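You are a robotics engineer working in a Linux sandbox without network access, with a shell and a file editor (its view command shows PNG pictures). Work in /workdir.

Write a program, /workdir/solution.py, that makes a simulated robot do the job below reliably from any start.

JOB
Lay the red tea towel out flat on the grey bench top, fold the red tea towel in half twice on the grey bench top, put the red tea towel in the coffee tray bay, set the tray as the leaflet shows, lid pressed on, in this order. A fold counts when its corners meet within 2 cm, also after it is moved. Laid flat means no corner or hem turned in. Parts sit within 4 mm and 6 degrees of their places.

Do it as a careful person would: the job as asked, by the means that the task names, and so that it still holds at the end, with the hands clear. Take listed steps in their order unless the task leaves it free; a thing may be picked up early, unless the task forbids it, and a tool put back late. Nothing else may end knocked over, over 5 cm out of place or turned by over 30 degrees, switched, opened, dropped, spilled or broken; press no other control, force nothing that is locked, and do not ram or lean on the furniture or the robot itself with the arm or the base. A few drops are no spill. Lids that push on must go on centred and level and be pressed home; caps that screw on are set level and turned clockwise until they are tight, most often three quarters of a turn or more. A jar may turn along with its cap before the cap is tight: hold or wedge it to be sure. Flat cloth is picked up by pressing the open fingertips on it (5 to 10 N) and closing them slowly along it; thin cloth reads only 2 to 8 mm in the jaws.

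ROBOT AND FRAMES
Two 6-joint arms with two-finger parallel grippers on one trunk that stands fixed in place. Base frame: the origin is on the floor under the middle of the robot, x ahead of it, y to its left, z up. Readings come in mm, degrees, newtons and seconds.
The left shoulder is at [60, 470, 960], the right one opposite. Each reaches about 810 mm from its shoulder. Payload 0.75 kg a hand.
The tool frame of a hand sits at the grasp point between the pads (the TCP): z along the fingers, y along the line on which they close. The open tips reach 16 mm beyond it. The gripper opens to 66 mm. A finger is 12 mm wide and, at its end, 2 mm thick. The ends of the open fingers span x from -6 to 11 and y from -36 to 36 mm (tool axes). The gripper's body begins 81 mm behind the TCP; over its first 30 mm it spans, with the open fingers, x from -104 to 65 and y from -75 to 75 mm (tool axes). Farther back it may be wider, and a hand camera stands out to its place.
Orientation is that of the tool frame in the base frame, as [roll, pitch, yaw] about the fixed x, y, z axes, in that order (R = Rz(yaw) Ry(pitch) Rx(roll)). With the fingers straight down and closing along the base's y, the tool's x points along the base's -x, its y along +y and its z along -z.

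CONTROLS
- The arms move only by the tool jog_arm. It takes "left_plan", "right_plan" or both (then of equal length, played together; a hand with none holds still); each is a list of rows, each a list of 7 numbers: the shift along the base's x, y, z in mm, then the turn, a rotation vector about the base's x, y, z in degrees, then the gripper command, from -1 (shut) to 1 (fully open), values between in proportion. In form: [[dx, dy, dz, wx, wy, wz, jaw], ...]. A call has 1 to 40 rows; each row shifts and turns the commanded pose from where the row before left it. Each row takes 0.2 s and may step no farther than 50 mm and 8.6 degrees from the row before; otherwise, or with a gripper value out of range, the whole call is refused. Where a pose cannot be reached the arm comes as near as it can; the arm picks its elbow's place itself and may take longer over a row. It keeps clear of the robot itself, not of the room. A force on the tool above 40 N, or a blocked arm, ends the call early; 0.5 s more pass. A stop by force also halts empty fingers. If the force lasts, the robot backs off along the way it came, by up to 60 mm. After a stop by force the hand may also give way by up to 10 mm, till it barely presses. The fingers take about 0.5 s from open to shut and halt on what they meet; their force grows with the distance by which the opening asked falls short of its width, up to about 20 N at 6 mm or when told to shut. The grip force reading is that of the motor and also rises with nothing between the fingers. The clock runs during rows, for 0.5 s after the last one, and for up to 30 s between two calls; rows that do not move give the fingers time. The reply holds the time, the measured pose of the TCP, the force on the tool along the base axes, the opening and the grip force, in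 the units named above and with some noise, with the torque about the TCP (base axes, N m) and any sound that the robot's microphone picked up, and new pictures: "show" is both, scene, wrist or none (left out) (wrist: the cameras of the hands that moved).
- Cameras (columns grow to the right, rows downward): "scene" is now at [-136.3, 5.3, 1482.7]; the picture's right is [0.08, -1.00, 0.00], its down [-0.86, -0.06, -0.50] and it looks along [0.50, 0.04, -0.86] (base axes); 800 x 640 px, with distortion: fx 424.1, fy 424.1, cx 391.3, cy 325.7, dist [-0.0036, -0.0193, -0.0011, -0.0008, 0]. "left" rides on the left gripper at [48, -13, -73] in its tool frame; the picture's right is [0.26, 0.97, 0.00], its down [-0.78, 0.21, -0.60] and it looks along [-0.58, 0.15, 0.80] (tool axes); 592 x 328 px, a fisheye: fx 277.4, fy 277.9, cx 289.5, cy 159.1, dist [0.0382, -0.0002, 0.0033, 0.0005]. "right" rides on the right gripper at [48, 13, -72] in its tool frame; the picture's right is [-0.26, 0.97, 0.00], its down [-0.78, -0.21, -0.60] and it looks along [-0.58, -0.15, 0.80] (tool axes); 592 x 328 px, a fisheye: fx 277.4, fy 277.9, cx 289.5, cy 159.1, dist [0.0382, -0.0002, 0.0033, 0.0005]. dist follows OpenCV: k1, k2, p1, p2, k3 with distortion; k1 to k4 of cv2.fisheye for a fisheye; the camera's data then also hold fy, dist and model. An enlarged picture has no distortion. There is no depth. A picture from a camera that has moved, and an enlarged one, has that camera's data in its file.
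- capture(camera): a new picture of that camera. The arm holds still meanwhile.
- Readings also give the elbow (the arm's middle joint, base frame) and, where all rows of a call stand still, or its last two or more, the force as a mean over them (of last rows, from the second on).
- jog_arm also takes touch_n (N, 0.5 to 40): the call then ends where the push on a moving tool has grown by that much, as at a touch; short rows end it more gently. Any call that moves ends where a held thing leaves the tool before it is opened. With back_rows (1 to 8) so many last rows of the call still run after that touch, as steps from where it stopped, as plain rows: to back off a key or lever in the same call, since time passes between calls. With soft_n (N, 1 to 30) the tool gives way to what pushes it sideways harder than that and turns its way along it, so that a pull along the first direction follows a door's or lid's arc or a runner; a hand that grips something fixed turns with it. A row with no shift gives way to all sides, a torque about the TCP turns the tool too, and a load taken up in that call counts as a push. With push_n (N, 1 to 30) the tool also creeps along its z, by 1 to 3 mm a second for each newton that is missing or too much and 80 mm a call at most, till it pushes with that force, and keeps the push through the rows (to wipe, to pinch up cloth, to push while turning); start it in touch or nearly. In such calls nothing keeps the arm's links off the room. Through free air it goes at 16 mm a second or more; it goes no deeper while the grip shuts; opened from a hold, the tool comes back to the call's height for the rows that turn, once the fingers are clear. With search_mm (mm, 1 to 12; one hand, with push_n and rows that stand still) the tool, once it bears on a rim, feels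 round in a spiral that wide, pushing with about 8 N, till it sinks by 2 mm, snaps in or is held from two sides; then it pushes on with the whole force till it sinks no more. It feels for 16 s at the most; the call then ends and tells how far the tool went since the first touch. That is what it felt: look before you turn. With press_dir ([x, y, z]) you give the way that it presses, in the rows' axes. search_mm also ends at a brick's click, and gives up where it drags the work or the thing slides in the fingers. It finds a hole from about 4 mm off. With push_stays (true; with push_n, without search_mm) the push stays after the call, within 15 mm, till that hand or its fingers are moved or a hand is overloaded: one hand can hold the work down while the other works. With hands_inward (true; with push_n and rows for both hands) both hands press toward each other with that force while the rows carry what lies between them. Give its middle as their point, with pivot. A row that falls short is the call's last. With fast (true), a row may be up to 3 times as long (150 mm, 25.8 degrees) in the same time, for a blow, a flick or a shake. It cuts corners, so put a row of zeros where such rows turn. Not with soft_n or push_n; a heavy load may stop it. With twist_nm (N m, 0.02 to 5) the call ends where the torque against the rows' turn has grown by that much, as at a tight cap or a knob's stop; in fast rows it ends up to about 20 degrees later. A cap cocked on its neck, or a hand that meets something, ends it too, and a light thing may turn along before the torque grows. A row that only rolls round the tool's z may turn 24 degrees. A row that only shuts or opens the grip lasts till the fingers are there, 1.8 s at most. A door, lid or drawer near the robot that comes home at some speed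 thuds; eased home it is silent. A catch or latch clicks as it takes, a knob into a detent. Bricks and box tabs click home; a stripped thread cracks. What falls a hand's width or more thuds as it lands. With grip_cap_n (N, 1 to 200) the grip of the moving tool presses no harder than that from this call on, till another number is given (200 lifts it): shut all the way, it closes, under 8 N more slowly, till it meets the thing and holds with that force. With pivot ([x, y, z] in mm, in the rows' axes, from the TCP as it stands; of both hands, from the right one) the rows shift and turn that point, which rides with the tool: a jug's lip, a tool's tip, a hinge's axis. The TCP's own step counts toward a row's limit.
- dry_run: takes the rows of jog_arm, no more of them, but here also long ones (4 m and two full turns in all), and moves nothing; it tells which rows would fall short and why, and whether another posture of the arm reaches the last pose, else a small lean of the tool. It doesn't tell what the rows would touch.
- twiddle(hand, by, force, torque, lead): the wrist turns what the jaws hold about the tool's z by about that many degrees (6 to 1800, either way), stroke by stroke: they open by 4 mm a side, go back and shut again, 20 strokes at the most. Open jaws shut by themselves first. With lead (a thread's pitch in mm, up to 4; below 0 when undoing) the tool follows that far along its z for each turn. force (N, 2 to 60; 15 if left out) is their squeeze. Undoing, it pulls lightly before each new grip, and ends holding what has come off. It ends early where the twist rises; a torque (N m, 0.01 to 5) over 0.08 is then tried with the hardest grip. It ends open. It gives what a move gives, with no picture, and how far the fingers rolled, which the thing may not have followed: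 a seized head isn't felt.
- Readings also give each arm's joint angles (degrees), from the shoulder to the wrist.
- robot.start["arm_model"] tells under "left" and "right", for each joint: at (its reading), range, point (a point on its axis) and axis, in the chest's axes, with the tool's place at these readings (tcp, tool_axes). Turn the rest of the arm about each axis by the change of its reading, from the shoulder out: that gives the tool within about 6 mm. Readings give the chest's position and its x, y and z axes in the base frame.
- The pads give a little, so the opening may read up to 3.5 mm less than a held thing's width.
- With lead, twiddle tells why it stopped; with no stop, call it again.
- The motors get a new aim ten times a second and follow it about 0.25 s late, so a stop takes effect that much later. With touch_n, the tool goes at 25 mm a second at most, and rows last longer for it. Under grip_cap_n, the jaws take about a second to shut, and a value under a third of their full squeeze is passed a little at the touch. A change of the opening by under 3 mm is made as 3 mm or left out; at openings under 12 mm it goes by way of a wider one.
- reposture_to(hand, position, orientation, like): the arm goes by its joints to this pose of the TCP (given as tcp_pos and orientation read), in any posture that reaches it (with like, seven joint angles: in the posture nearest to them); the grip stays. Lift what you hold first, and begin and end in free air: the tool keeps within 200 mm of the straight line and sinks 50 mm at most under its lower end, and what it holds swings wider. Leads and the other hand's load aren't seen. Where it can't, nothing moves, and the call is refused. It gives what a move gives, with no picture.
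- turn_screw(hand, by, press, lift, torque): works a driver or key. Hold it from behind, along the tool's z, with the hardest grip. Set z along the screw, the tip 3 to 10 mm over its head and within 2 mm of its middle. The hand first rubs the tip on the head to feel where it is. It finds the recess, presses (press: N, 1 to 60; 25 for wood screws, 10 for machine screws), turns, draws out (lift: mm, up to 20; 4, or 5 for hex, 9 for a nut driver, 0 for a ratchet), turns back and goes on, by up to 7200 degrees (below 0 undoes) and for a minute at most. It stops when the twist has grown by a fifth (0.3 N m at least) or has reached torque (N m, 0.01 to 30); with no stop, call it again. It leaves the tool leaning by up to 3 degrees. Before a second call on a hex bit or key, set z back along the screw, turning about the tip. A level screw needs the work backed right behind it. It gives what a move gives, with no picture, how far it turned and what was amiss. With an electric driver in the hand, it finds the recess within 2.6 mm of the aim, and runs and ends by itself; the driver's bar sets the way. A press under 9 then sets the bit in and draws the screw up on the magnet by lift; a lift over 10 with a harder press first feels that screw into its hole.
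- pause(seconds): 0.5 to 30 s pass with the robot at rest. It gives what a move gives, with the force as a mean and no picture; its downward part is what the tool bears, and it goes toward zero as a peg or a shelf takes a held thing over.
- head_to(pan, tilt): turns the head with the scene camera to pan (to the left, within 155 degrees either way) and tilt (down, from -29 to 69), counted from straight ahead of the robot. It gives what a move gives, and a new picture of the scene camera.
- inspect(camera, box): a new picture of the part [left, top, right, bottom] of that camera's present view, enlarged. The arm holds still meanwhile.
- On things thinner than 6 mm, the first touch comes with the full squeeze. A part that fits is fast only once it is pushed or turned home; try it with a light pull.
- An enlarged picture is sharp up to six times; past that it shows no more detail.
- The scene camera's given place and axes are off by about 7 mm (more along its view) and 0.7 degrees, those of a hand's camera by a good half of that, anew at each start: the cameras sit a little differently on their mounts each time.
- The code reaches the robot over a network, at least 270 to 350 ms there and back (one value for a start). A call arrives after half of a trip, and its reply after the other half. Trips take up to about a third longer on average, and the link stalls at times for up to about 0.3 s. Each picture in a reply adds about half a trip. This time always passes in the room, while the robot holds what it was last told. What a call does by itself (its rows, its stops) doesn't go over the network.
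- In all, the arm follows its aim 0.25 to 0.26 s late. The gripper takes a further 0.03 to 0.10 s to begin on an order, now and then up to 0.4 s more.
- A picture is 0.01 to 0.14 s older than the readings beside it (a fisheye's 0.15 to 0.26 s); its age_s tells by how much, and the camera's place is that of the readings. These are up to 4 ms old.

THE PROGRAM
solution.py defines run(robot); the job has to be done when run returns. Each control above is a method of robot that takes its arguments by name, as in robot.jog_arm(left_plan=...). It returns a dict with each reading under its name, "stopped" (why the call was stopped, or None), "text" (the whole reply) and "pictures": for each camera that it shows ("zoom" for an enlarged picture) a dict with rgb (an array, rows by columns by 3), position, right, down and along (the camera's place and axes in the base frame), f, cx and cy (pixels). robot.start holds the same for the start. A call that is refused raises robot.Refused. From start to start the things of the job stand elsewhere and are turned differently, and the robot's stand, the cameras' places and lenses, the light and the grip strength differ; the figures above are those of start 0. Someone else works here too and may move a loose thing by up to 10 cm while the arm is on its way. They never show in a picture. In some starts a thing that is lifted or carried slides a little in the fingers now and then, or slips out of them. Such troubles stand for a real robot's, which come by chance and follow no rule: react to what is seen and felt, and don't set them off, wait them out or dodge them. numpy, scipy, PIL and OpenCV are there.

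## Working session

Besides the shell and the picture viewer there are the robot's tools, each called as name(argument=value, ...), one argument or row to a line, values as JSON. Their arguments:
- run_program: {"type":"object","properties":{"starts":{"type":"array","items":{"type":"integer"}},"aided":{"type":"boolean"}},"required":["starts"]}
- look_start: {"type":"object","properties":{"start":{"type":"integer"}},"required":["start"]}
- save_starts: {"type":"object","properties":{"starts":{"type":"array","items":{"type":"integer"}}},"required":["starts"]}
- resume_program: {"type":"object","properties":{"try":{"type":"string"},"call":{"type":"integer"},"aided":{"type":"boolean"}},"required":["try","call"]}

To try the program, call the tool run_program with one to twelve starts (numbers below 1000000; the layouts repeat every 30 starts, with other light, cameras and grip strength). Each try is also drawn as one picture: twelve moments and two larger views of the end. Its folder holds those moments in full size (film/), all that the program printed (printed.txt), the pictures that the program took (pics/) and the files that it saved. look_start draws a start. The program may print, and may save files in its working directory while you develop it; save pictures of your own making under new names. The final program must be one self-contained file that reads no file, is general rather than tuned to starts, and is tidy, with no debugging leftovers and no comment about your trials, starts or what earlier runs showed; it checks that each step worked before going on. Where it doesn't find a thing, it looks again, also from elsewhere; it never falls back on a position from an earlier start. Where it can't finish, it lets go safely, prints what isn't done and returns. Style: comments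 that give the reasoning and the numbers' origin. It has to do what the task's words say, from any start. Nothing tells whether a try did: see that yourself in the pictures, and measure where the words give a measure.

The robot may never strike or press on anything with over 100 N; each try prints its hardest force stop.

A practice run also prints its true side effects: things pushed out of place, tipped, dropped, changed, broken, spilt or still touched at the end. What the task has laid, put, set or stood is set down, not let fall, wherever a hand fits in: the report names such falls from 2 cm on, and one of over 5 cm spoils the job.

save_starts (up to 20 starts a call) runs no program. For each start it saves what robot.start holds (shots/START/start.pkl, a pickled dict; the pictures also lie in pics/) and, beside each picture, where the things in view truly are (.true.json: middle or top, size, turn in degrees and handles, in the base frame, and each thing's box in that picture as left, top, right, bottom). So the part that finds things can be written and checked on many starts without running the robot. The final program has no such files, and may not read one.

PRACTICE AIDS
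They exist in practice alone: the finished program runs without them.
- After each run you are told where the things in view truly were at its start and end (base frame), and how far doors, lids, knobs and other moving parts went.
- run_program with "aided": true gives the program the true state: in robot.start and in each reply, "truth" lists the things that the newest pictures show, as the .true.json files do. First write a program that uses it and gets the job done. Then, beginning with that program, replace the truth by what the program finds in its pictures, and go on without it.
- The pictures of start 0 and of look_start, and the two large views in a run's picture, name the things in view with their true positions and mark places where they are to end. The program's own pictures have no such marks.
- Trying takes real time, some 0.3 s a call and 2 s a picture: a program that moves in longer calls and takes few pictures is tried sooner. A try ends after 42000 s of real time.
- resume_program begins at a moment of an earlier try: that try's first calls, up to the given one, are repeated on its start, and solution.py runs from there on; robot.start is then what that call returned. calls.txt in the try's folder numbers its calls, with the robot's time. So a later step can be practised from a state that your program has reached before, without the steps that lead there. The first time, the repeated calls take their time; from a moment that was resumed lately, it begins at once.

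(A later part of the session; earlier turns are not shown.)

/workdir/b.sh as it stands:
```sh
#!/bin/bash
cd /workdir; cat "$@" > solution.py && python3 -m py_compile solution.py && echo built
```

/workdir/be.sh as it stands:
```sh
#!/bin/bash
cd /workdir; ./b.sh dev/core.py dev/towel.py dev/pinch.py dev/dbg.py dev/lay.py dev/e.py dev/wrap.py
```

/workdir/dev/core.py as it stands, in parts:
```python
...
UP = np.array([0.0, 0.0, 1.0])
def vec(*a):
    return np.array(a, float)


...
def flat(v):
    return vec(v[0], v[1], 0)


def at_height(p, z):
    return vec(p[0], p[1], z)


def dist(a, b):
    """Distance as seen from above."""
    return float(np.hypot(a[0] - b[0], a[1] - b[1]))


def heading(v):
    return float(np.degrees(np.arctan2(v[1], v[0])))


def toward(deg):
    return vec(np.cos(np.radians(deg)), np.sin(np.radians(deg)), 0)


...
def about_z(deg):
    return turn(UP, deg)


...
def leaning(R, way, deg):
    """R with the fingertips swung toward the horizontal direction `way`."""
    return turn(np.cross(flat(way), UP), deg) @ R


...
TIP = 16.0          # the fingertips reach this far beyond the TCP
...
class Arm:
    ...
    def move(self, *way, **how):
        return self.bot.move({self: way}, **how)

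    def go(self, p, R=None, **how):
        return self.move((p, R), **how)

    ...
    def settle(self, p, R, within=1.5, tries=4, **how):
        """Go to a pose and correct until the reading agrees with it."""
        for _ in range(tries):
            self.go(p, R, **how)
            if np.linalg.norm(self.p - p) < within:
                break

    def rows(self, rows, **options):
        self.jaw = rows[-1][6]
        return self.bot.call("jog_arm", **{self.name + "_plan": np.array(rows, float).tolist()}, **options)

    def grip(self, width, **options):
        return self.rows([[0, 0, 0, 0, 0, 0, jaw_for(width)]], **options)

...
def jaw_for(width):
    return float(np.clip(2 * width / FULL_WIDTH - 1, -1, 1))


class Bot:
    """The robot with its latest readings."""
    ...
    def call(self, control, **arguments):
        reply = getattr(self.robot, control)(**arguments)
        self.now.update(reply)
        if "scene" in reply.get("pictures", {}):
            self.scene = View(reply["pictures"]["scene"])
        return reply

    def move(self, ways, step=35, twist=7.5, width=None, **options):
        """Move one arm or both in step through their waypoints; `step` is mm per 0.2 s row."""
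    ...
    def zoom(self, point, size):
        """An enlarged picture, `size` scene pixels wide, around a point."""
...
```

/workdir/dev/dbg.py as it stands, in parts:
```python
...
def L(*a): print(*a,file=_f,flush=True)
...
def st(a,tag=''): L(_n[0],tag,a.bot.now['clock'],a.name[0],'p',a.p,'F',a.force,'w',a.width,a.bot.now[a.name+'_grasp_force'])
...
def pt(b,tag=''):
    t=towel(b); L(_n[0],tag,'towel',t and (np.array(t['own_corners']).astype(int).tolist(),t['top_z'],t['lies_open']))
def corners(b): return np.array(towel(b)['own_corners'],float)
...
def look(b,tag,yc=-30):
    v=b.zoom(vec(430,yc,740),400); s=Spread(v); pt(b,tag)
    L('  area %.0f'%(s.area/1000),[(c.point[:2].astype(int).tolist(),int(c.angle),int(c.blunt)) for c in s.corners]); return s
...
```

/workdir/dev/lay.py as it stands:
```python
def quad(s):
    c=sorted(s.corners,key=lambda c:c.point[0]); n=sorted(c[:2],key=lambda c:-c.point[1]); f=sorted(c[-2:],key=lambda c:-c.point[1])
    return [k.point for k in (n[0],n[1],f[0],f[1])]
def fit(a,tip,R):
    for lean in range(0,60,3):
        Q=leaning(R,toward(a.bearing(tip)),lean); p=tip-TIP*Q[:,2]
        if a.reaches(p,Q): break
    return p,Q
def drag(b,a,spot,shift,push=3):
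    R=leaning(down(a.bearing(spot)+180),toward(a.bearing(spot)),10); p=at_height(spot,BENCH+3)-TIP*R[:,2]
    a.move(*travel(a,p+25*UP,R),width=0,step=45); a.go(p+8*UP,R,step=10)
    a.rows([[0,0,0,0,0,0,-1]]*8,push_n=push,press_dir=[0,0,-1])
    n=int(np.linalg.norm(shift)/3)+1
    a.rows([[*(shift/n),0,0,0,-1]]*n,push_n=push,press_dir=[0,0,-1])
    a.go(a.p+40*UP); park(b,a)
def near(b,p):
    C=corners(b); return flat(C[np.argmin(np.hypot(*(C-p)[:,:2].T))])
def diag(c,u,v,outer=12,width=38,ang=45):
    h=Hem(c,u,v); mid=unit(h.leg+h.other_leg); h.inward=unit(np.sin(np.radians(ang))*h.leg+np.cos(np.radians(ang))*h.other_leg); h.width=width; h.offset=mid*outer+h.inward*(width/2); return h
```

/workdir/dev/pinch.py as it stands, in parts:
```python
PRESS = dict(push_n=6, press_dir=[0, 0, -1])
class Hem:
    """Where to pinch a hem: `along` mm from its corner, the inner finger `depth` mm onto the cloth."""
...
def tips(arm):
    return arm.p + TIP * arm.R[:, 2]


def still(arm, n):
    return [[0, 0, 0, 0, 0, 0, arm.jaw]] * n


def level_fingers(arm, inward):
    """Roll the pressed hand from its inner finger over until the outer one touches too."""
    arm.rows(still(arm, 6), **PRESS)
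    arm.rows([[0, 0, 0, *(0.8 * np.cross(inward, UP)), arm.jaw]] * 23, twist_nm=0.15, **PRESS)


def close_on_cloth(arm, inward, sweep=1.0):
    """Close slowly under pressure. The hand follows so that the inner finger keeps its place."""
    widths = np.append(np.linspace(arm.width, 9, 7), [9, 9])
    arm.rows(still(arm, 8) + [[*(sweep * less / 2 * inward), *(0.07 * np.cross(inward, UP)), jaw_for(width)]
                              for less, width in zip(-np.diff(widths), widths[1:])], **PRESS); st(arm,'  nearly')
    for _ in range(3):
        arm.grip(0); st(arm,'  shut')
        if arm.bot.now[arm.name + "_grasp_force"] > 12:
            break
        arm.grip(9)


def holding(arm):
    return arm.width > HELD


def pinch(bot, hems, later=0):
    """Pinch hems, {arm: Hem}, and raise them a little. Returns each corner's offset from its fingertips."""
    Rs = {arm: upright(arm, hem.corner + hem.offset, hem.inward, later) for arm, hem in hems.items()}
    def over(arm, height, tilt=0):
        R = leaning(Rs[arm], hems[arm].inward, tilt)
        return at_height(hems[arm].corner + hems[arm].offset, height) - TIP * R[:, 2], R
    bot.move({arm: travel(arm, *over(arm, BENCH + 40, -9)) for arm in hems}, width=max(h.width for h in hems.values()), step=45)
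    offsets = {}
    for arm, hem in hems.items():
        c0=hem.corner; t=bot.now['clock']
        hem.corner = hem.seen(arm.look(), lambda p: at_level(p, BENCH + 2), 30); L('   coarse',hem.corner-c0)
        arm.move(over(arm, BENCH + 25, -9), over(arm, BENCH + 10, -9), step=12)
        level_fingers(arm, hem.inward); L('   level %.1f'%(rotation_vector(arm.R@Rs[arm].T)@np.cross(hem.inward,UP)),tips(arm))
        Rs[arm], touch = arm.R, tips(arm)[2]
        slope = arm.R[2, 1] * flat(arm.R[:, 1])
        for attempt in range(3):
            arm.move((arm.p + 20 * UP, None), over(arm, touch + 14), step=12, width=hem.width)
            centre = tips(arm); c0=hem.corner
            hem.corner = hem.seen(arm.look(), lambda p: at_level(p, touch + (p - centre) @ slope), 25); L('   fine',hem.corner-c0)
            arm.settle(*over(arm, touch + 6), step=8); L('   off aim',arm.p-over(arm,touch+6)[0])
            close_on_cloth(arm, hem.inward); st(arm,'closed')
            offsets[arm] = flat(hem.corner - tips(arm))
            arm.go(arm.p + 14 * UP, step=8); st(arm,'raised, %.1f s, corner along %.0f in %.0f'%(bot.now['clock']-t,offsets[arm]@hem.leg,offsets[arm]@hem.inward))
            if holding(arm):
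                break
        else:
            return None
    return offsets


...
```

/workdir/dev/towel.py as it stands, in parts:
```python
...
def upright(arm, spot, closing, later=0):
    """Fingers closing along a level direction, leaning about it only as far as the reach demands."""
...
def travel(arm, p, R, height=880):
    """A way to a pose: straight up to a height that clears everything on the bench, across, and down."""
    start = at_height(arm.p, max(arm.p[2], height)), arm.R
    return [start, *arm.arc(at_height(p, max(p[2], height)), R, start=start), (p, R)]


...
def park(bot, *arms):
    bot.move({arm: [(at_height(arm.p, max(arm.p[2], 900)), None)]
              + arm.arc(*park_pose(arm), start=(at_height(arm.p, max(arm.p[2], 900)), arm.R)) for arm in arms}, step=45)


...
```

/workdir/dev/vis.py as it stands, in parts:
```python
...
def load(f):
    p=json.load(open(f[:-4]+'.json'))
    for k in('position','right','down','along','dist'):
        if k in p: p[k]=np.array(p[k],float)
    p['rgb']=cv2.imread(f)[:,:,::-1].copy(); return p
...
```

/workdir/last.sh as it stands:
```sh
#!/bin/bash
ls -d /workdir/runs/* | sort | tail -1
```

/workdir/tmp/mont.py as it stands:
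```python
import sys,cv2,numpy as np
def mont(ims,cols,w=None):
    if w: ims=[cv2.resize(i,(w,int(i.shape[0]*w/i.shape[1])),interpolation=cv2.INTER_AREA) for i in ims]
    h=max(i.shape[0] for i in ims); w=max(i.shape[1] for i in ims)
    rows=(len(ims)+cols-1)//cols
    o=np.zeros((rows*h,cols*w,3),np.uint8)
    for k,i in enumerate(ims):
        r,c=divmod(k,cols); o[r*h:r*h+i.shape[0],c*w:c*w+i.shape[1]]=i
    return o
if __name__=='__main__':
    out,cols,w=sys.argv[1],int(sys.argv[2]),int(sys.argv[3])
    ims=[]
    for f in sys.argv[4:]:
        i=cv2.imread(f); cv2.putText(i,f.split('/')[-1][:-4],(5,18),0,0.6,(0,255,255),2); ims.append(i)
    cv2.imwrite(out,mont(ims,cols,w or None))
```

```bash
cd /workdir; d=$(./last.sh); cat $d/log.txt | cut -c1-170 | grep -v "out of reach"; python3 tmp/mont.py tmp/m.png 3 520 $(ls $d/pics/*.png | tail -12)
```

```text
2 start towel ([[274, 175, 741], [269, -213, 741], [561, -224, 741], [565, 167, 741]], 748.0, 0.98)
  area 119 [([566, 169], 91, 3), ([266, 179], 88, 1), ([262, -218], 92, 1), ([559, -229], 94, 2)]
   coarse [ 1.9 -8.1  0. ]
   STOP 7 stopped in row 17 (left hand): the torque grew by the amount asked; the commanded pose is now the me
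   level 2.5 [545.6 140.4 742.9]
   fine [-0. -1.  0.]
   off aim [-2.6  0.7 -5.5]
14   nearly 269.4 l p [547.2 136.2 758.3] F [ 8.9 -2.7  8.1] w 9.1 2.4
15   shut 275.3 l p [545.5 134.4 758.4] F [ 6.8 -1.4  7.4] w 1.8 10.8
17   shut 279.7 l p [545.6 134.3 758.7] F [-3.7  3.   0.6] w 0.0 21.7
17 closed 279.7 l p [545.6 134.3 758.7] F [-3.7  3.   0.6] w 0.0 21.7
18 raised, 32.1 s, corner along -27 in -35 281.1 l p [535.  127.  760.7] F [-2.8  2.  -0.1] w 0.0 20.9
   fine [ 3.9 -4.1  0. ]
   off aim [1.  0.4 2.4]
25   nearly 293.5 l p [553.6 130.4 758.4] F [ 9.3 -3.4  8.4] w 9.4 0.8
26   shut 299.3 l p [553.3 130.2 758.5] F [ 7.5 -1.9  8.4] w 2.4 10.8
28   shut 307.3 l p [553.1 130.5 759.1] F [-1.3  0.8  1.2] w 2.4 12.1
28 closed 307.3 l p [553.1 130.5 759.1] F [-1.3  0.8  1.2] w 2.4 12.1
29 raised, 59.5 s, corner along -27 in -32 308.5 l p [543.2 127.9 760.7] F [-8.4  6.2  1.4] w 2.4 12.3
   coarse [7.  3.8 0. ]
   STOP 33 stopped in row 23 (right hand): the torque grew by the amount asked; the commanded pose is now the m
   level 6.7 [310.6 170.4 748.4]
   fine [-3.   0.1  0. ]
   off aim [-1.8 -1.3 -3.2]
40   nearly 330.5 r p [292.2 159.  760.1] F [-1.   7.8  7.7] w 8.8 0.3
41   shut 336.4 r p [294.2 157.9 759.9] F [-0.9  2.7  6.8] w 0.0 2.5
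43   shut 344.3 r p [294.  158.4 760.4] F [-0.1  1.7  0. ] w 0.0 5.3
45   shut 351.4 r p [294.1 158.1 760.8] F [-0.4 -5.3  1.4] w 0.0 5.4
46 closed 353.0 r p [294.4 157.6 760.7] F [-0.4 -3.5  0.7] w 8.0 0.2
47 raised, 45.9 s, corner along -19 in -36 354.4 r p [295.6 152.2 760.4] F [0.7 9.  1.5] w 8.0 0.1
49  towel ([[300, 172, 747], [268, -210, 741], [560, -224, 741], [543, 136, 741]], 758.0, 0.95)
call 49
[18.6 26.5  0. ] [-31.  19.   0.]
50  360.4 l p [ 536.8  157.3 1139. ] F [ 0.7 -1.1 -3. ] w 2.4 11.9
50  360.4 r p [ 299.6  129.8 1134.7] F [1.1 1.6 2.1] w 8.0 0.1
52  towel ([[516, 216, 861], [478, 19, 741], [584, 208, 794], [550, 161, 1116]], 1139.0, 0.21)
53  368.9 l p [542.5 -74.7 921.9] F [ 1.2 -2.2  0.8] w 2.4 11.8
53  368.9 r p [297.4 -86.4 922.3] F [ 2.   5.5 -0.8] w 8.0 0.0
54  towel ([[528, 90, 757], [478, 19, 741], [569, 150, 745], [558, -77, 894]], 921.0, 0.29)
call 54
56  377.5 l p [544.3 128.1 772.6] F [-1.1  0.2  1.5] w 2.4 11.7
56  377.5 r p [499.6 -11.  772.8] F [-4.9 -5.6  1.6] w 8.0 0.0
57  towel ([[530, 98, 749], [478, 19, 741], [569, 151, 743], [549, 140, 746]], 789.0, 0.24)
call 57
64  towel ([[526, 95, 753], [478, 19, 741], [571, 151, 743], [538, 156, 741]], 788.0, 0.25)
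call 64
```

View /workdir/tmp/m.png

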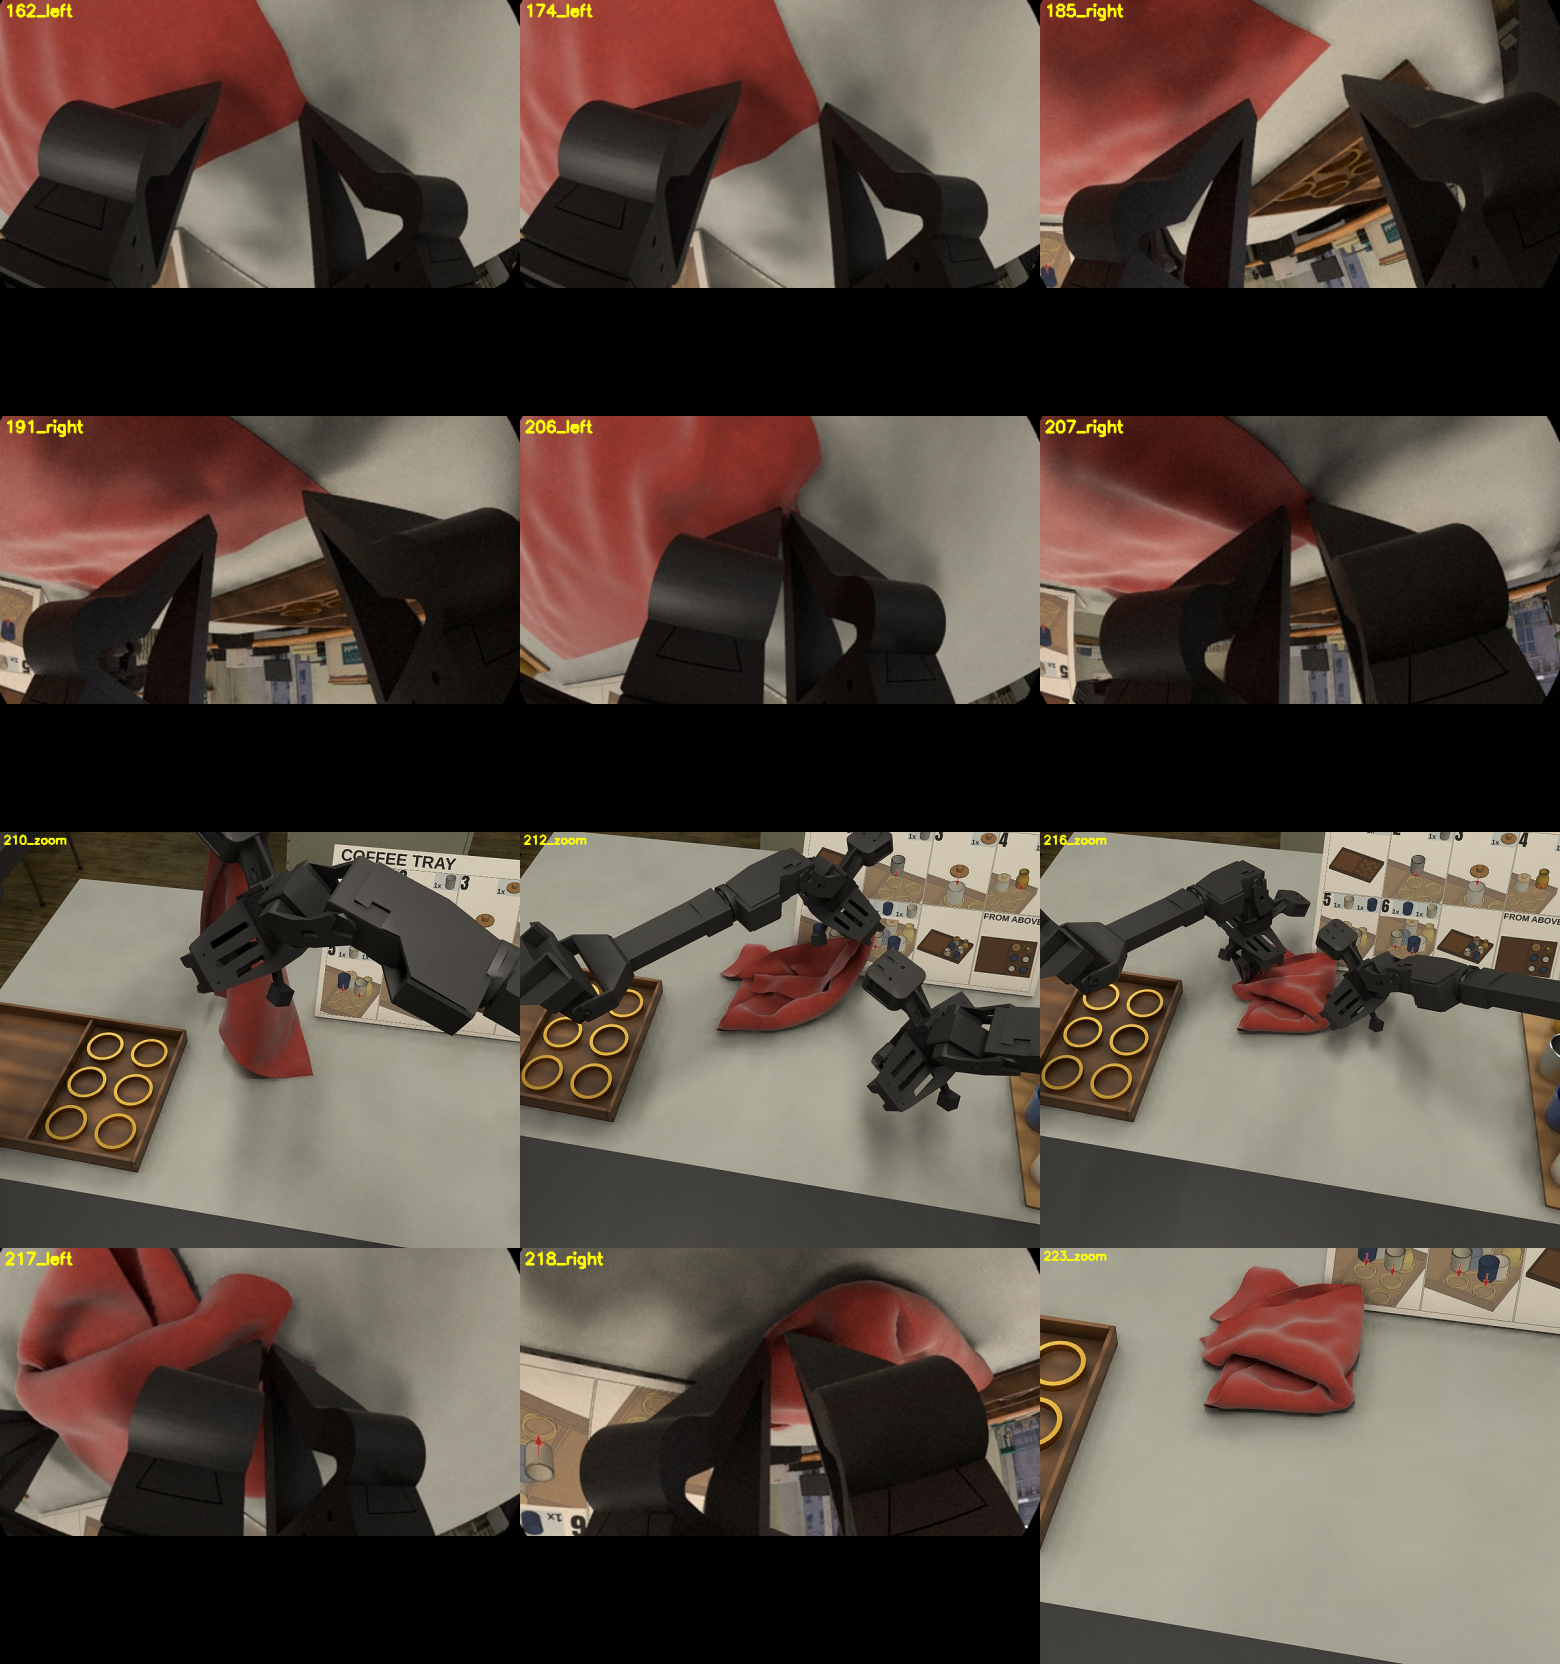

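```bash
cd /workdir && cat > dev/e.py <<'E'
def run(robot):
    b=Bot(robot); l,r=b.left,b.right
    a=l; n=vec(1,0,0); R=upright(a,vec(400,140,0),n); spot=vec(400,120,0)
    def over(h,tilt=0): Q=leaning(R,n,tilt); return at_height(spot,h)-TIP*Q[:,2],Q
    a.move(*travel(a,*over(765,-9)),width=40); a.go(*over(750,-9),step=12); level_fingers(a,n); R=a.R; z=tips(a)[2]
    def lin(to,k=6): return [[0,0,0,0,0,0,jaw_for(w)] for w in np.linspace(a.width,to,k+1)[1:]]
    def sh(k): return [[0,0,0,0,0,0,-1]]*k
    def v1(): a.rows(still(a,8)+lin(12)+sh(3),**PRESS)
    def v2(): a.rows(still(a,8)+sh(8),**PRESS)
    def v3(): a.rows(still(a,8)+lin(15),**PRESS); st(a,'   15'); a.grip(0)
    def v4(): a.rows(still(a,8),**PRESS); st(a,'   pressed'); a.rows(lin(0,8)+sh(3))
    def v5(): a.rows(still(a,8),**PRESS); st(a,'   pressed'); a.grip(0)
    def v6(): a.rows(still(a,8)+lin(12)+sh(3),grip_cap_n=18,**PRESS)
    def v7(): a.rows(still(a,8),**PRESS); st(a,'   pressed'); a.grip(0)
    for i,v in enumerate((v1,v2,v3,v4,v5,v1,v2,v3,v4,v5,v6,v7,v6,v7)):
        spot=vec(330+30*(i%7),140-60*(i//7)*0.5,0)
        a.go(*over(z+20),width=40); a.settle(*over(z+6),step=8); t=b.now['clock']
        v(); st(a,'%s %.1fs'%(v.__name__,b.now['clock']-t)); a.go(a.p+vec(0,0,20),step=8); L('       raised',a.width,b.now['left_grasp_force']); a.grip(40)
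E
./be.sh
```

```text
built
```

resume_program(
  try="runs/045_start2",
  call=114,
  aided=true,
)

```text
start 2: the program ran to its end; ended at 479 s after 105 calls; force stops 0; side effects: none; picture: runs/051_start2/film.png
truly, at the start (base frame, mm): red tea towel middle [332.0, 327.0, 761.0], its own corners [[353.0, 397.0, 743.0], [428.0, 305.0, 763.0], [341.0, 194.0, 741.0], [248.0, 415.0, 741.0]], 26% lying open; grey bench top top [575.0, 10.0, 740.0], turned -90.0 degrees; coffee tray bay top [395.0, -17.0, 745.0], turned -90.0 degrees; espresso cup middle [280.0, -345.0, 777.0], turned -94.0 degrees; espresso cup middle [364.0, -351.0, 777.0], turned -94.0 degrees; espresso cup middle [275.0, -429.0, 777.0], turned -94.0 degrees; espresso cup middle [345.0, -438.0, 777.0], turned 4.0 degrees; sugar pot middle [448.0, -356.0, 779.0], turned -94.0 degrees; milk flask middle [535.0, -395.0, 786.0], turned 73.0 degrees; sugar pot lid middle [455.0, -427.0, 762.0], turned 178.0 degrees; coffee tray middle [395.0, -100.0, 755.0], turned -90.0 degrees; crockery board middle [397.0, -395.0, 744.0], turned -94.0 degrees; leaflet middle [705.0, -180.0, 873.0], turned -90.0 degrees
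truly, at the end (base frame, mm): red tea towel middle [437.0, 1.0, 742.0], its own corners [[335.0, 219.0, 741.0], [263.0, -168.0, 741.0], [555.0, -208.0, 741.0], [579.0, 174.0, 741.0]], 94% lying open; grey bench top top [575.0, 10.0, 740.0], turned -90.0 degrees; coffee tray bay top [394.0, 513.0, 745.0], turned -91.0 degrees; espresso cup middle [280.0, -345.0, 777.0], turned -94.0 degrees; espresso cup middle [364.0, -351.0, 777.0], turned -94.0 degrees; espresso cup middle [275.0, -429.0, 777.0], turned -94.0 degrees; espresso cup middle [345.0, -438.0, 777.0], turned 4.0 degrees; sugar pot middle [448.0, -356.0, 779.0], turned -94.0 degrees; milk flask middle [535.0, -395.0, 786.0], turned 73.0 degrees; sugar pot lid middle [455.0, -427.0, 762.0], turned 178.0 degrees; coffee tray middle [392.0, 430.0, 755.0], turned -91.0 degrees; leaflet middle [705.0, -180.0, 873.0], turned -90.0 degrees; crockery board middle [397.0, -395.0, 744.0], turned -94.0 degrees
```

```bash
cd /workdir && d=$(./last.sh); cat $d/log.txt | cut -c1-150 | grep -v "out of reach"
```

```text
   STOP 4 stopped in row 15 (left hand): the torque grew by the amount asked; the commanded pose is now the me
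10 v1 10.2s 270.9 l p [335.  138.  758.4] F [-3.5  3.1  8.8] w 2.8 3.5
       raised 2.8 3.7
15 v2 8.8s 284.9 l p [362.8 135.9 758.4] F [-2.8  2.2  8.2] w 3.1 3.7
       raised 1.4 27.1
23    15 303.6 l p [389.7 135.6 758.6] F [ 0.4 -0.2  8.6] w 14.0 0.9
24 v3 9.9s 304.6 l p [389.7 135.5 758.5] F [-0.8 -0.9  8.6] w 0.0 21.2
       raised 0.0 21.3
32    pressed 316.0 l p [426.4 135.6 758.8] F [-2.6  2.   3. ] w 40.2 0.5
33 v4 10.5s 324.0 l p [427.1 134.9 758.5] F [-2.3  1.5  4.4] w 1.8 0.5
       raised 0.0 21.6
38    pressed 331.9 l p [451.3 137.8 758.2] F [-4.2  2.8  8.9] w 40.2 0.5
39 v5 8.3s 337.7 l p [452.7 136.5 758.2] F [-4.4  3.2  8.1] w 2.8 4.0
       raised 2.4 2.3
44 v1 10.2s 353.3 l p [483.  137.1 758.1] F [-5.4  3.3  8.2] w 2.8 3.9
       raised 2.4 3.3
49 v2 4.2s 362.7 l p [514.  136.1 758.8] F [ 2.4 -2.3  8.4] w 0.0 21.2
       raised 0.0 20.7
55    15 374.6 l p [325.5 109.4 758.6] F [-2.4  2.6  9. ] w 14.0 1.2
56 v3 9.6s 380.4 l p [326.3 108.9 758.7] F [-1.4  2.  11.2] w 5.2 3.7
   STOP 57 stopped in row 5 (left hand): the held thing left the tool; the commanded pose is now the measured o
       raised 0.0 21.4
64    pressed 392.7 l p [361.8 107.9 759.1] F [-0.6  1.3 12.8] w 40.2 0.6
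65 v4 10.9s 401.2 l p [361.8 106.1 758.6] F [-2.4  1.2 11.3] w 3.1 4.5
       raised 1.8 26.9
73    pressed 412.9 l p [392.5 105.4 759.1] F [-1.4  1.8  9.5] w 40.2 0.1
74 v5 3.9s 414.4 l p [392.4 103.4 758.6] F [-0.5 -0.2 10.3] w 2.1 27.1
       raised 2.1 27.3
82 v6 9.6s 432.7 l p [423.5 105.3 758.2] F [-2.3  1.5  7.7] w 0.0 1.9
       raised 0.0 0.1
88    pressed 441.6 l p [452.2 108.8 758.5] F [-4.8  4.   9.1] w 40.2 0.6
89 v7 4.5s 443.6 l p [453.3 108.  758.3] F [-3.5  2.5  8. ] w 10.8 15.9
       raised 10.8 15.9
94 v6 9.9s 458.9 l p [485.  105.9 758. ] F [ 2.  -2.6  9.1] w 2.1 16.3
       raised 2.1 16.8
102    pressed 470.4 l p [513.3 108.1 760.3] F [-1.3  0.5  3.4] w 40.2 0.0
103 v7 8.2s 476.2 l p [513.1 107.7 759.1] F [ 3.1 -3.7  5. ] w 0.0 7.8
       raised 0.0 7.0
```

```bash
cd /workdir
python3 - <<'E'
s=open('dev/pinch.py').read()
a=s.index("    widths = np.append(np.linspace(arm.width, 9, 7)")
b=s.index("def holding(arm)")
s=s[:a]+'''    widths = np.append(np.linspace(arm.width, 12, 7), [0, 0, 0])
    arm.rows(still(arm, 8) + [[*(sweep * less / 2 * inward), *(0.07 * np.cross(inward, UP)), jaw_for(width)]
                              for less, width in zip(-np.diff(widths), widths[1:])], **PRESS)


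'''+s[b:]
open('dev/pinch.py','w').write(s)
import json,glob,collections
c=collections.Counter()
for i in range(30):
    d=json.load(open(f'shots/{i}/pics/000_scene.true.json')); d=d if isinstance(d,list) else d['things']
    t=[x for x in d if x['name']=='coffee tray'][0]['centre']; l=[x for x in d if x['name']=='leaflet'][0]; w=[x for x in d if x['name']=='red tea towel'][0]['centre']
    c[(t[0],t[1])]+=1
print(sorted(c.items()))
E
cat runs/036_start2/log.txt | cut -c1-150; python3 tmp/mont.py tmp/m.png 3 480 $(ls runs/036_start2/pics/*zoom.png | tail -6)
```

```text
2 start towel ([[426, 170, 741], [407, -225, 741], [419, -225, 742], [429, 166, 744]], 760.0, 0.5)
  area 56 [([428, 175], 87, 5), ([289, 171], 93, 1), ([274, -220], 88, 3), ([414, -231], 94, 2)]
   shift [ 1.5 -9. ] misfit 0.8 73
   STOP 7 stopped in row 19 (left hand): the torque grew by the amount asked; the commanded pose is now the me
   level 4.2 [363.4 156.  758.5]
8 pinched in 10.2 s, off aim [ 7.3 -1.6  1.5] 290.4 l p [367.2 151.  758.5] F [-1.6 -0.2  9.6] w 7.3 3.1
9  towel ([[421, 182, 741], [411, -211, 741], [423, -209, 742], [424, 174, 768]], 768.0, 0.49)
call 9
10  295.8 l p [ 368.6  187.  1145.6] F [ 6.4 -5.   4.1] w 7.3 3.1
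12  towel ([[412, 223, 1121], [420, 194, 757], [443, 174, 766], [415, 181, 1155]], 1155.0, 0.06)
13  303.8 l p [366.2 -45.2 916.6] F [-6.  10.9 -1.8] w 7.3 2.8
14  towel ([[413, -10, 893], [402, 196, 741], [447, 174, 741], [414, -51, 927]], 927.0, 0.34)
call 14
15  308.6 l p [368.2 154.  817.1] F [ 3.2 -4.8 -2.2] w 7.3 3.2
16  towel ([[419, 185, 791], [402, 196, 741], [447, 174, 741], [421, 165, 830]], 830.0, 0.26)
17  311.1 l p [367.2 156.9 774.7] F [ 0.2 -0.5  2.2] w 7.3 3.2
18  towel ([[413, 191, 748], [402, 196, 741], [447, 174, 741], [416, 179, 791]], 791.0, 0.27)
22  towel ([[427, 208, 741], [402, 196, 741], [447, 174, 741], [431, 208, 741]], 765.0, 0.28)
call 22Traceback (most recent call last):
  File "<stdin>", line 15, in <module>
IndexError: list index out of range
```

View /workdir/tmp/m.png

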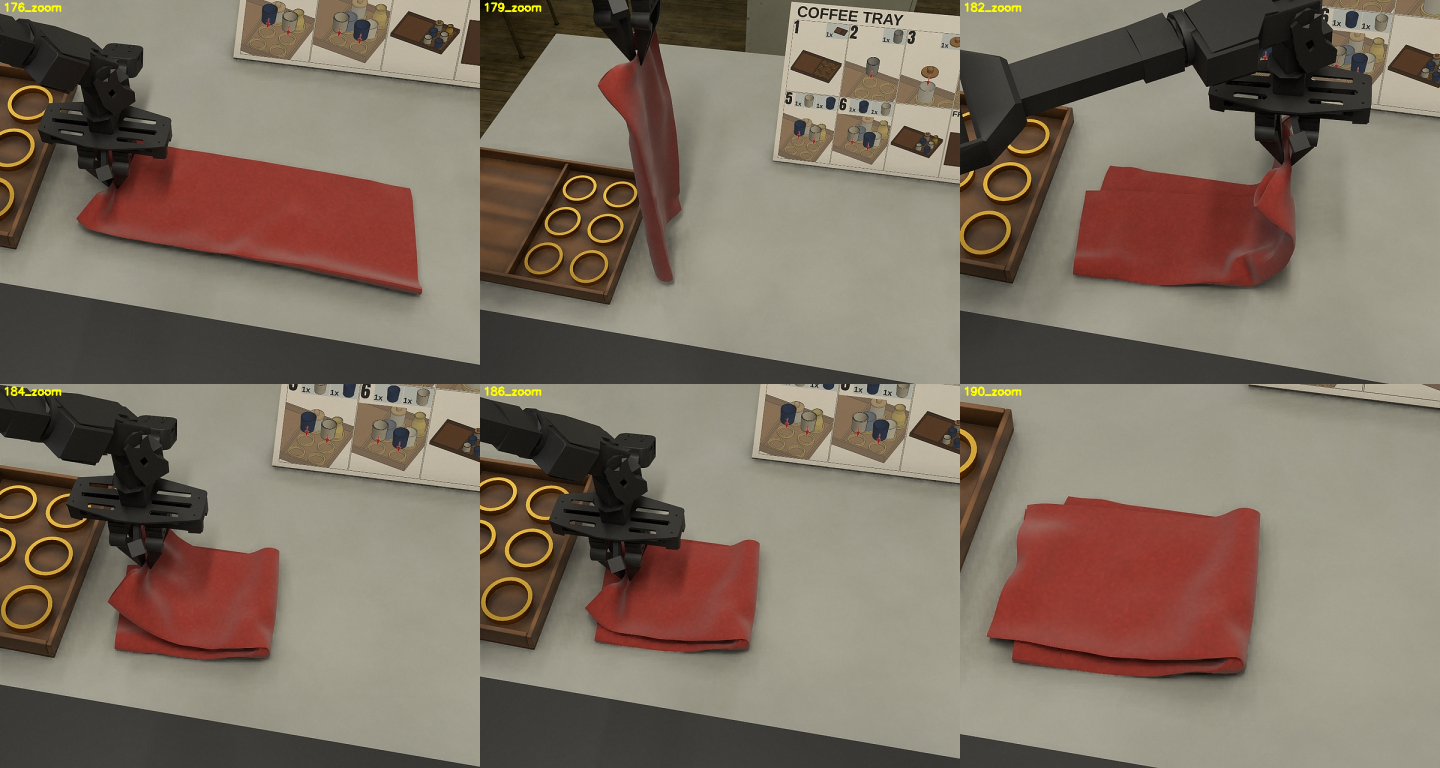

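```bash
cd /workdir && python3 - <<'E'
import json,collections
c=collections.Counter()
for i in range(30):
    d=json.load(open(f'shots/{i}/pics/000_scene.true.json')); d=d if isinstance(d,list) else d['things']
    t=[x for x in d if x['name']=='coffee tray'][0]['centre']; c[(t[0],t[1])]+=1
print(sorted(c.items()))
s=open('dev/pinch.py').read()
s=s.replace("def pinch(bot, hems, later=0):","def pinch(bot, hems, later=0, Rs=None):").replace("    Rs = {arm: upright(","    Rs = dict(Rs) if Rs else {arm: upright(")
s=s.replace("arm.go(arm.p + 14 * UP, step=8); st","arm.go(arm.p + 22 * UP, step=8); st")
open('dev/pinch.py','w').write(s)
E
cat >> dev/lay.py <<'E'
class Pair:
    def __init__(s,b,span):
        s.b=b; s.A=(b.left,b.right); s.span=span; s.h0=heading(tips(b.left)-tips(b.right)); s.R={a:a.R for a in s.A}
    def pose(s,a,tip,h): return fit(a,tip,about_z(h-s.h0)@s.R[a])
    def go(s,*pts,**k):
        s.b.move({a:[s.pose(a,c+a.side*s.span/2*toward(h),h) for c,h in pts] for a in s.A},**k)
    def each(s,T,h,*ds,**k):
        s.b.move({a:[s.pose(a,T[a]+d,h) for d in ds] for a in s.A},**k)
E
cat > dev/e.py <<'E'
def run(robot):
    b=Bot(robot); l,r=b.left,b.right; b.call('capture',camera='scene')
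    s=look(b,'start'); nl,nr,fl,fr=quad(s)
    H={l:Hem(nl,nr-nl,fl-nl,20,30),r:Hem(nr,nl-nr,fr-nr,20,30)}
    off=pinch(b,H); l.look(); r.look(); pt(b); L('call',_n[0])
    if off is None: return
    P=Pair(b,dist(H[l].corner,H[r].corner)-40); th=35; e=toward(th); n=toward(th-90); c=vec(295,45,740)+197*e; m=flat(tips(l)+tips(r))/2
    P.go((m+vec(20,0,800),90),(m+vec(110,0,950),90),(m+vec(140,0,1050),90),(c+310*UP-10*n,th),step=25); st(l); st(r); b.call('pause',seconds=1); b.zoom(vec(430,100,880),400); pt(b)
    if not (holding(l) and holding(r)): return
    P.go(*[(c+s*n+z*UP,th) for s,z in ((-5,285),(15,260),(135,150))],step=12); st(l); st(r); b.zoom(vec(430,100,800),400); pt(b); L('call',_n[0])
    C=corners(b); low=C[C[:,2]<760]; T={l:low[np.argmax(low[:,0])]-20*e+15*n,r:low[np.argmin(low[:,0])]+20*e+15*n}; L(T[l],T[r])
    P.each(T,th,*[s*n+z*UP for s,z in ((85,115),(45,65))],step=12); l.look(); r.look()
    P.each(T,th,*[s*n+z*UP for s,z in ((15,35),(0,20))],step=8); st(l); st(r); b.zoom(vec(430,100,800),400); pt(b); L('call',_n[0])
    b.move({a:[(a.p,None)] for a in (l,r)},width=50); b.call('pause',seconds=0.5)
    b.move({a:[(a.p+vec(0,0,40),None)] for a in (l,r)},step=12); park(b,l,r)
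    b.zoom(vec(450,100,740),280); pt(b); L('call',_n[0])
E
./be.sh
```

```text
[((395.0, -150.0), 1), ((395.0, -100.0), 2), ((395.0, -50.0), 4), ((395.0, 0.0), 3), ((445.0, -150.0), 2), ((445.0, -100.0), 4), ((445.0, -50.0), 4), ((445.0, 0.0), 4), ((445.0, 50.0), 1), ((495.0, -150.0), 1), ((495.0, -100.0), 1), ((495.0, -50.0), 2), ((495.0, 0.0), 1)]
built
```

resume_program(
  try="runs/045_start2",
  call=114,
  aided=true,
)

```text
start 2: the program ran to its end; ended at 322 s after 41 calls; force stops 0; side effects: none; picture: runs/052_start2/film.png
truly, at the start (base frame, mm): red tea towel middle [332.0, 327.0, 761.0], its own corners [[353.0, 397.0, 743.0], [428.0, 305.0, 763.0], [341.0, 194.0, 741.0], [248.0, 415.0, 741.0]], 26% lying open; grey bench top top [575.0, 10.0, 740.0], turned -90.0 degrees; coffee tray bay top [395.0, -17.0, 745.0], turned -90.0 degrees; espresso cup middle [280.0, -345.0, 777.0], turned -94.0 degrees; espresso cup middle [364.0, -351.0, 777.0], turned -94.0 degrees; espresso cup middle [275.0, -429.0, 777.0], turned -94.0 degrees; espresso cup middle [345.0, -438.0, 777.0], turned 4.0 degrees; sugar pot middle [448.0, -356.0, 779.0], turned -94.0 degrees; milk flask middle [535.0, -395.0, 786.0], turned 73.0 degrees; sugar pot lid middle [455.0, -427.0, 762.0], turned 178.0 degrees; coffee tray middle [395.0, -100.0, 755.0], turned -90.0 degrees; crockery board middle [397.0, -395.0, 744.0], turned -94.0 degrees; leaflet middle [705.0, -180.0, 873.0], turned -90.0 degrees
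truly, at the end (base frame, mm): red tea towel middle [501.0, 104.0, 745.0], its own corners [[590.0, 211.0, 762.0], [315.0, 65.0, 743.0], [303.0, 62.0, 741.0], [619.0, 214.0, 741.0]], 50% lying open; grey bench top top [575.0, 10.0, 740.0], turned -90.0 degrees; coffee tray bay top [394.0, 513.0, 745.0], turned -91.0 degrees; espresso cup middle [280.0, -345.0, 777.0], turned -94.0 degrees; espresso cup middle [364.0, -351.0, 777.0], turned -94.0 degrees; espresso cup middle [275.0, -429.0, 777.0], turned -94.0 degrees; espresso cup middle [345.0, -438.0, 777.0], turned 4.0 degrees; sugar pot middle [448.0, -356.0, 779.0], turned -94.0 degrees; milk flask middle [535.0, -395.0, 786.0], turned 73.0 degrees; sugar pot lid middle [455.0, -427.0, 762.0], turned 178.0 degrees; coffee tray middle [392.0, 430.0, 755.0], turned -91.0 degrees; crockery board middle [397.0, -395.0, 744.0], turned -94.0 degrees
```

```bash
cd /workdir && d=$(./last.sh); cat $d/log.txt | cut -c1-170 | grep -v "STOP.*torque"; python3 tmp/mont.py tmp/m.png 4 400 $(ls $d/pics/*.png | tail -8)
```

```text
2 start towel ([[274, 175, 741], [269, -213, 741], [561, -224, 741], [565, 167, 741]], 748.0, 0.98)
  area 119 [([566, 169], 91, 3), ([266, 179], 88, 1), ([262, -218], 92, 1), ([559, -229], 94, 2)]
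   coarse [  9.9 -11.3   0. ]
   level 2.8 [281.8 147.2 742.6]
   fine [ 1. -2.  0.]
   off aim [ 1.7 -1.3  1. ]
14 closed 268.1 l p [308.4 136.2 758.3] F [-3.8  4.7  8.3] w 2.8 4.0
15 raised, 22.0 s, corner along -30 in -33 269.6 l p [308.5 142.1 767.8] F [ 1.3 -2.9 -2.4] w 2.8 4.3
   coarse [ 2.1 12.9  0. ]
   level 4.7 [ 275.1 -180.2  740.4]
   fine [-2.9  8.1  0. ]
   off aim [0.5 0.3 0.7]
23 closed 286.6 r p [ 287.7 -171.   756.4] F [-4.7 -2.8  8.4] w 3.1 3.9
24 raised, 18.6 s, corner along -27 in -28 288.2 r p [ 289.7 -174.   775.5] F [-0.1  1.4 -3.3] w 2.4 2.9
26  towel ([[311, 164, 768], [291, -182, 761], [520, -235, 741], [569, 153, 741]], 773.0, 0.9)
call 26
27  295.5 l p [ 574.1  267.5 1059.5] F [-8.7  2.2 -3.5] w 2.8 3.8
27  295.5 r p [ 311.6   65.7 1066.4] F [ -3.7 -11.2  -5.3] w 2.4 2.8
29  towel ([[587, 279, 1059], [315, 63, 1052], [300, 59, 775], [610, 267, 787]], 1068.0, 0.14)
30  302.7 l p [657.4 142.3 907.8] F [-3.4  2.7 -0.2] w 2.8 5.1
30  302.7 r p [402.8 -45.5 905.6] F [0.5 1.1 2.4] w 2.4 2.9
31  towel ([[669, 153, 907], [401, -54, 888], [305, 59, 741], [618, 215, 741]], 907.0, 0.55)
call 31
[610.2 191.2 741. ] [330.   58.2 741. ]
35  310.2 l p [609.5 192.7 786.1] F [-8.3  2.7  0.4] w 2.8 4.1
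35  310.2 r p [329.3  56.6 772.2] F [ 4.7  6.4 -0.8] w 2.4 3.3
36  towel ([[621, 205, 785], [329, 50, 759], [302, 61, 741], [619, 214, 741]], 786.0, 0.5)
call 36
41  towel ([[590, 211, 762], [315, 65, 743], [303, 62, 741], [619, 214, 741]], 778.0, 0.5)
call 41
```

View /workdir/tmp/m.png

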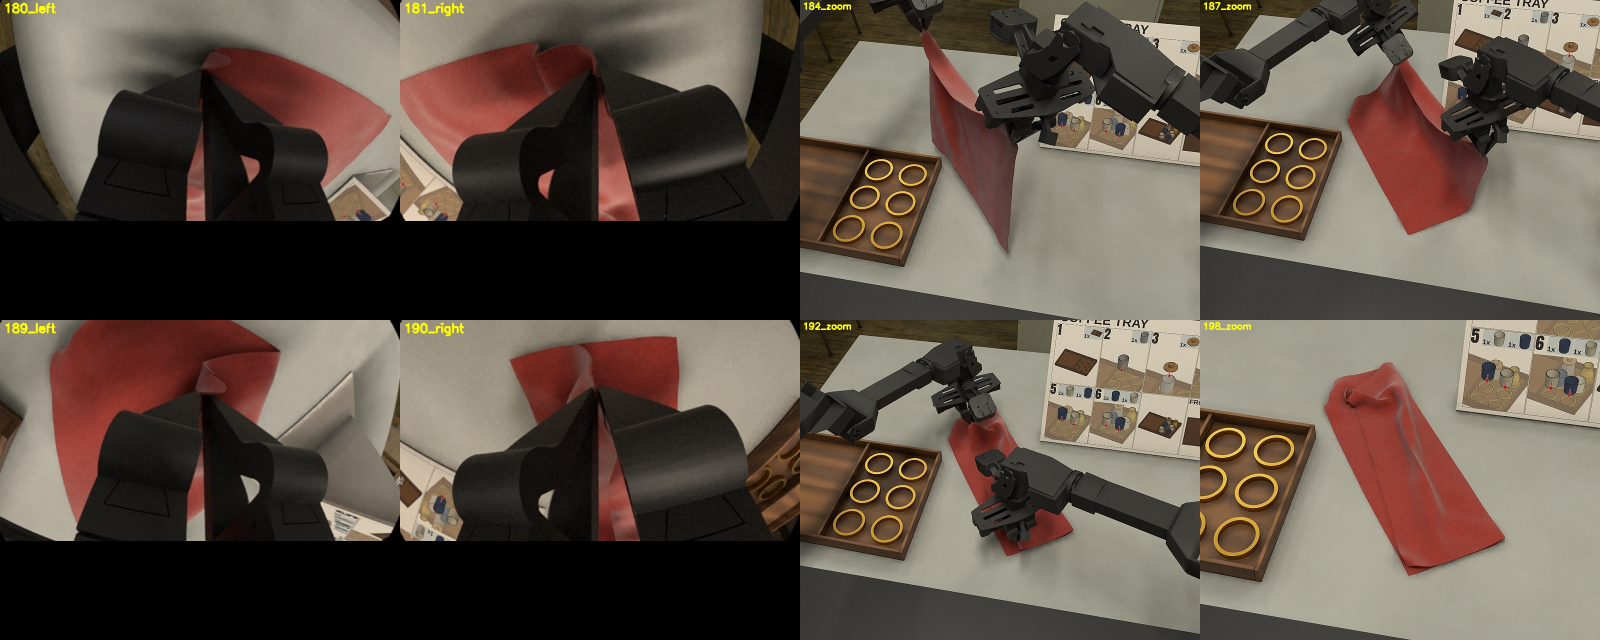

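```bash
cd /workdir && python3 - <<'E'
s=open('dev/lay.py').read()
s=s[:s.index('class Pair')]+'''class Pair:
    def __init__(s,b,span,h0=None):
        s.b=b; s.A=(b.left,b.right); s.span=span; s.h0=heading(tips(b.left)-tips(b.right)) if h0 is None else h0; s.R={a:a.R for a in s.A}
    def pose(s,a,tip,h,lean): return fit(a,tip,leaning(about_z(h-s.h0)@s.R[a],toward(h-90),lean))
    def go(s,*pts,**k):
        s.b.move({a:[s.pose(a,c+a.side*s.span/2*toward(h),h,lean) for c,h,lean in pts] for a in s.A},**k)
    def each(s,T,h,*ds,**k):
        s.b.move({a:[s.pose(a,T[a]+d,h,lean) for d,lean in ds] for a in s.A},**k)
'''
open('dev/lay.py','w').write(s)
E
cat > dev/e.py <<'E'
def run(robot):
    b=Bot(robot); l,r=b.left,b.right; b.call('capture',camera='scene'); pt(b)
    for a in (l,r): a.jaw=-1
    P=Pair(b,356,90); th=90; e=toward(th); n=toward(th-90); c=vec(400,-20,740); m=flat(tips(l)+tips(r))/2
    P.go((m+vec(20,0,800),90,0),(m+vec(110,0,950),90,0),(c+310*UP-10*n,th,0),step=25); st(l); st(r); b.call('pause',seconds=1); b.zoom(vec(430,0,880),400); pt(b)
    if not (holding(l) and holding(r)): return
    P.go(*[(c+s*n+z*UP,th,k) for s,z,k in ((-5,285,0),(15,260,5),(135,150,20))],step=12); st(l); st(r); b.zoom(vec(430,0,800),400); pt(b); L('call',_n[0])
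    C=corners(b); low=C[C[:,2]<760]; T={l:low[np.argmax(low[:,1])]-20*e+15*n,r:low[np.argmin(low[:,1])]+20*e+15*n}; L(T[l],T[r])
    P.each(T,th,*[(s*n+z*UP,k) for s,z,k in ((85,115,25),(45,65,35))],step=12); l.look(); r.look()
    P.each(T,th,*[(s*n+z*UP,k) for s,z,k in ((15,35,45),(0,20,45))],step=8); st(l); st(r); b.zoom(vec(430,0,800),400); pt(b); L('call',_n[0]); l.look(); r.look()
    b.move({a:[(a.p,None)] for a in (l,r)},width=30); b.call('pause',seconds=0.5)
    b.move({a:[(a.p-50*a.R[:,2],None)] for a in (l,r)},step=12); park(b,l,r)
    b.zoom(vec(450,0,740),280); pt(b); L('call',_n[0])
E
./be.sh
```

```text
built
```

resume_program(
  try="runs/052_start2",
  call=140,
  aided=true,
)

```text
start 2: the program ran to its end; ended at 321 s after 18 calls; force stops 0; side effects: none; picture: runs/053_start2/film.png
truly, at the start (base frame, mm): red tea towel middle [332.0, 327.0, 761.0], its own corners [[353.0, 397.0, 743.0], [428.0, 305.0, 763.0], [341.0, 194.0, 741.0], [248.0, 415.0, 741.0]], 26% lying open; grey bench top top [575.0, 10.0, 740.0], turned -90.0 degrees; coffee tray bay top [395.0, -17.0, 745.0], turned -90.0 degrees; espresso cup middle [280.0, -345.0, 777.0], turned -94.0 degrees; espresso cup middle [364.0, -351.0, 777.0], turned -94.0 degrees; espresso cup middle [275.0, -429.0, 777.0], turned -94.0 degrees; espresso cup middle [345.0, -438.0, 777.0], turned 4.0 degrees; sugar pot middle [448.0, -356.0, 779.0], turned -94.0 degrees; milk flask middle [535.0, -395.0, 786.0], turned 73.0 degrees; sugar pot lid middle [455.0, -427.0, 762.0], turned 178.0 degrees; coffee tray middle [395.0, -100.0, 755.0], turned -90.0 degrees; crockery board middle [397.0, -395.0, 744.0], turned -94.0 degrees; leaflet middle [705.0, -180.0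, 873.0], turned -90.0 degrees
truly, at the end (base frame, mm): red tea towel middle [480.0, 22.0, 745.0], its own corners [[428.0, 188.0, 749.0], [452.0, -128.0, 742.0], [431.0, -183.0, 741.0], [424.0, 196.0, 741.0]], 54% lying open; grey bench top top [575.0, 10.0, 740.0], turned -90.0 degrees; coffee tray bay top [394.0, 513.0, 745.0], turned -91.0 degrees; espresso cup middle [280.0, -345.0, 777.0], turned -94.0 degrees; espresso cup middle [364.0, -351.0, 777.0], turned -94.0 degrees; espresso cup middle [275.0, -429.0, 777.0], turned -94.0 degrees; espresso cup middle [345.0, -438.0, 777.0], turned 4.0 degrees; sugar pot middle [448.0, -356.0, 779.0], turned -94.0 degrees; milk flask middle [535.0, -395.0, 786.0], turned 73.0 degrees; sugar pot lid middle [455.0, -427.0, 762.0], turned 178.0 degrees; coffee tray middle [392.0, 430.0, 755.0], turned -91.0 degrees; crockery board middle [397.0, -395.0, 744.0], turned -94.0 degrees
```

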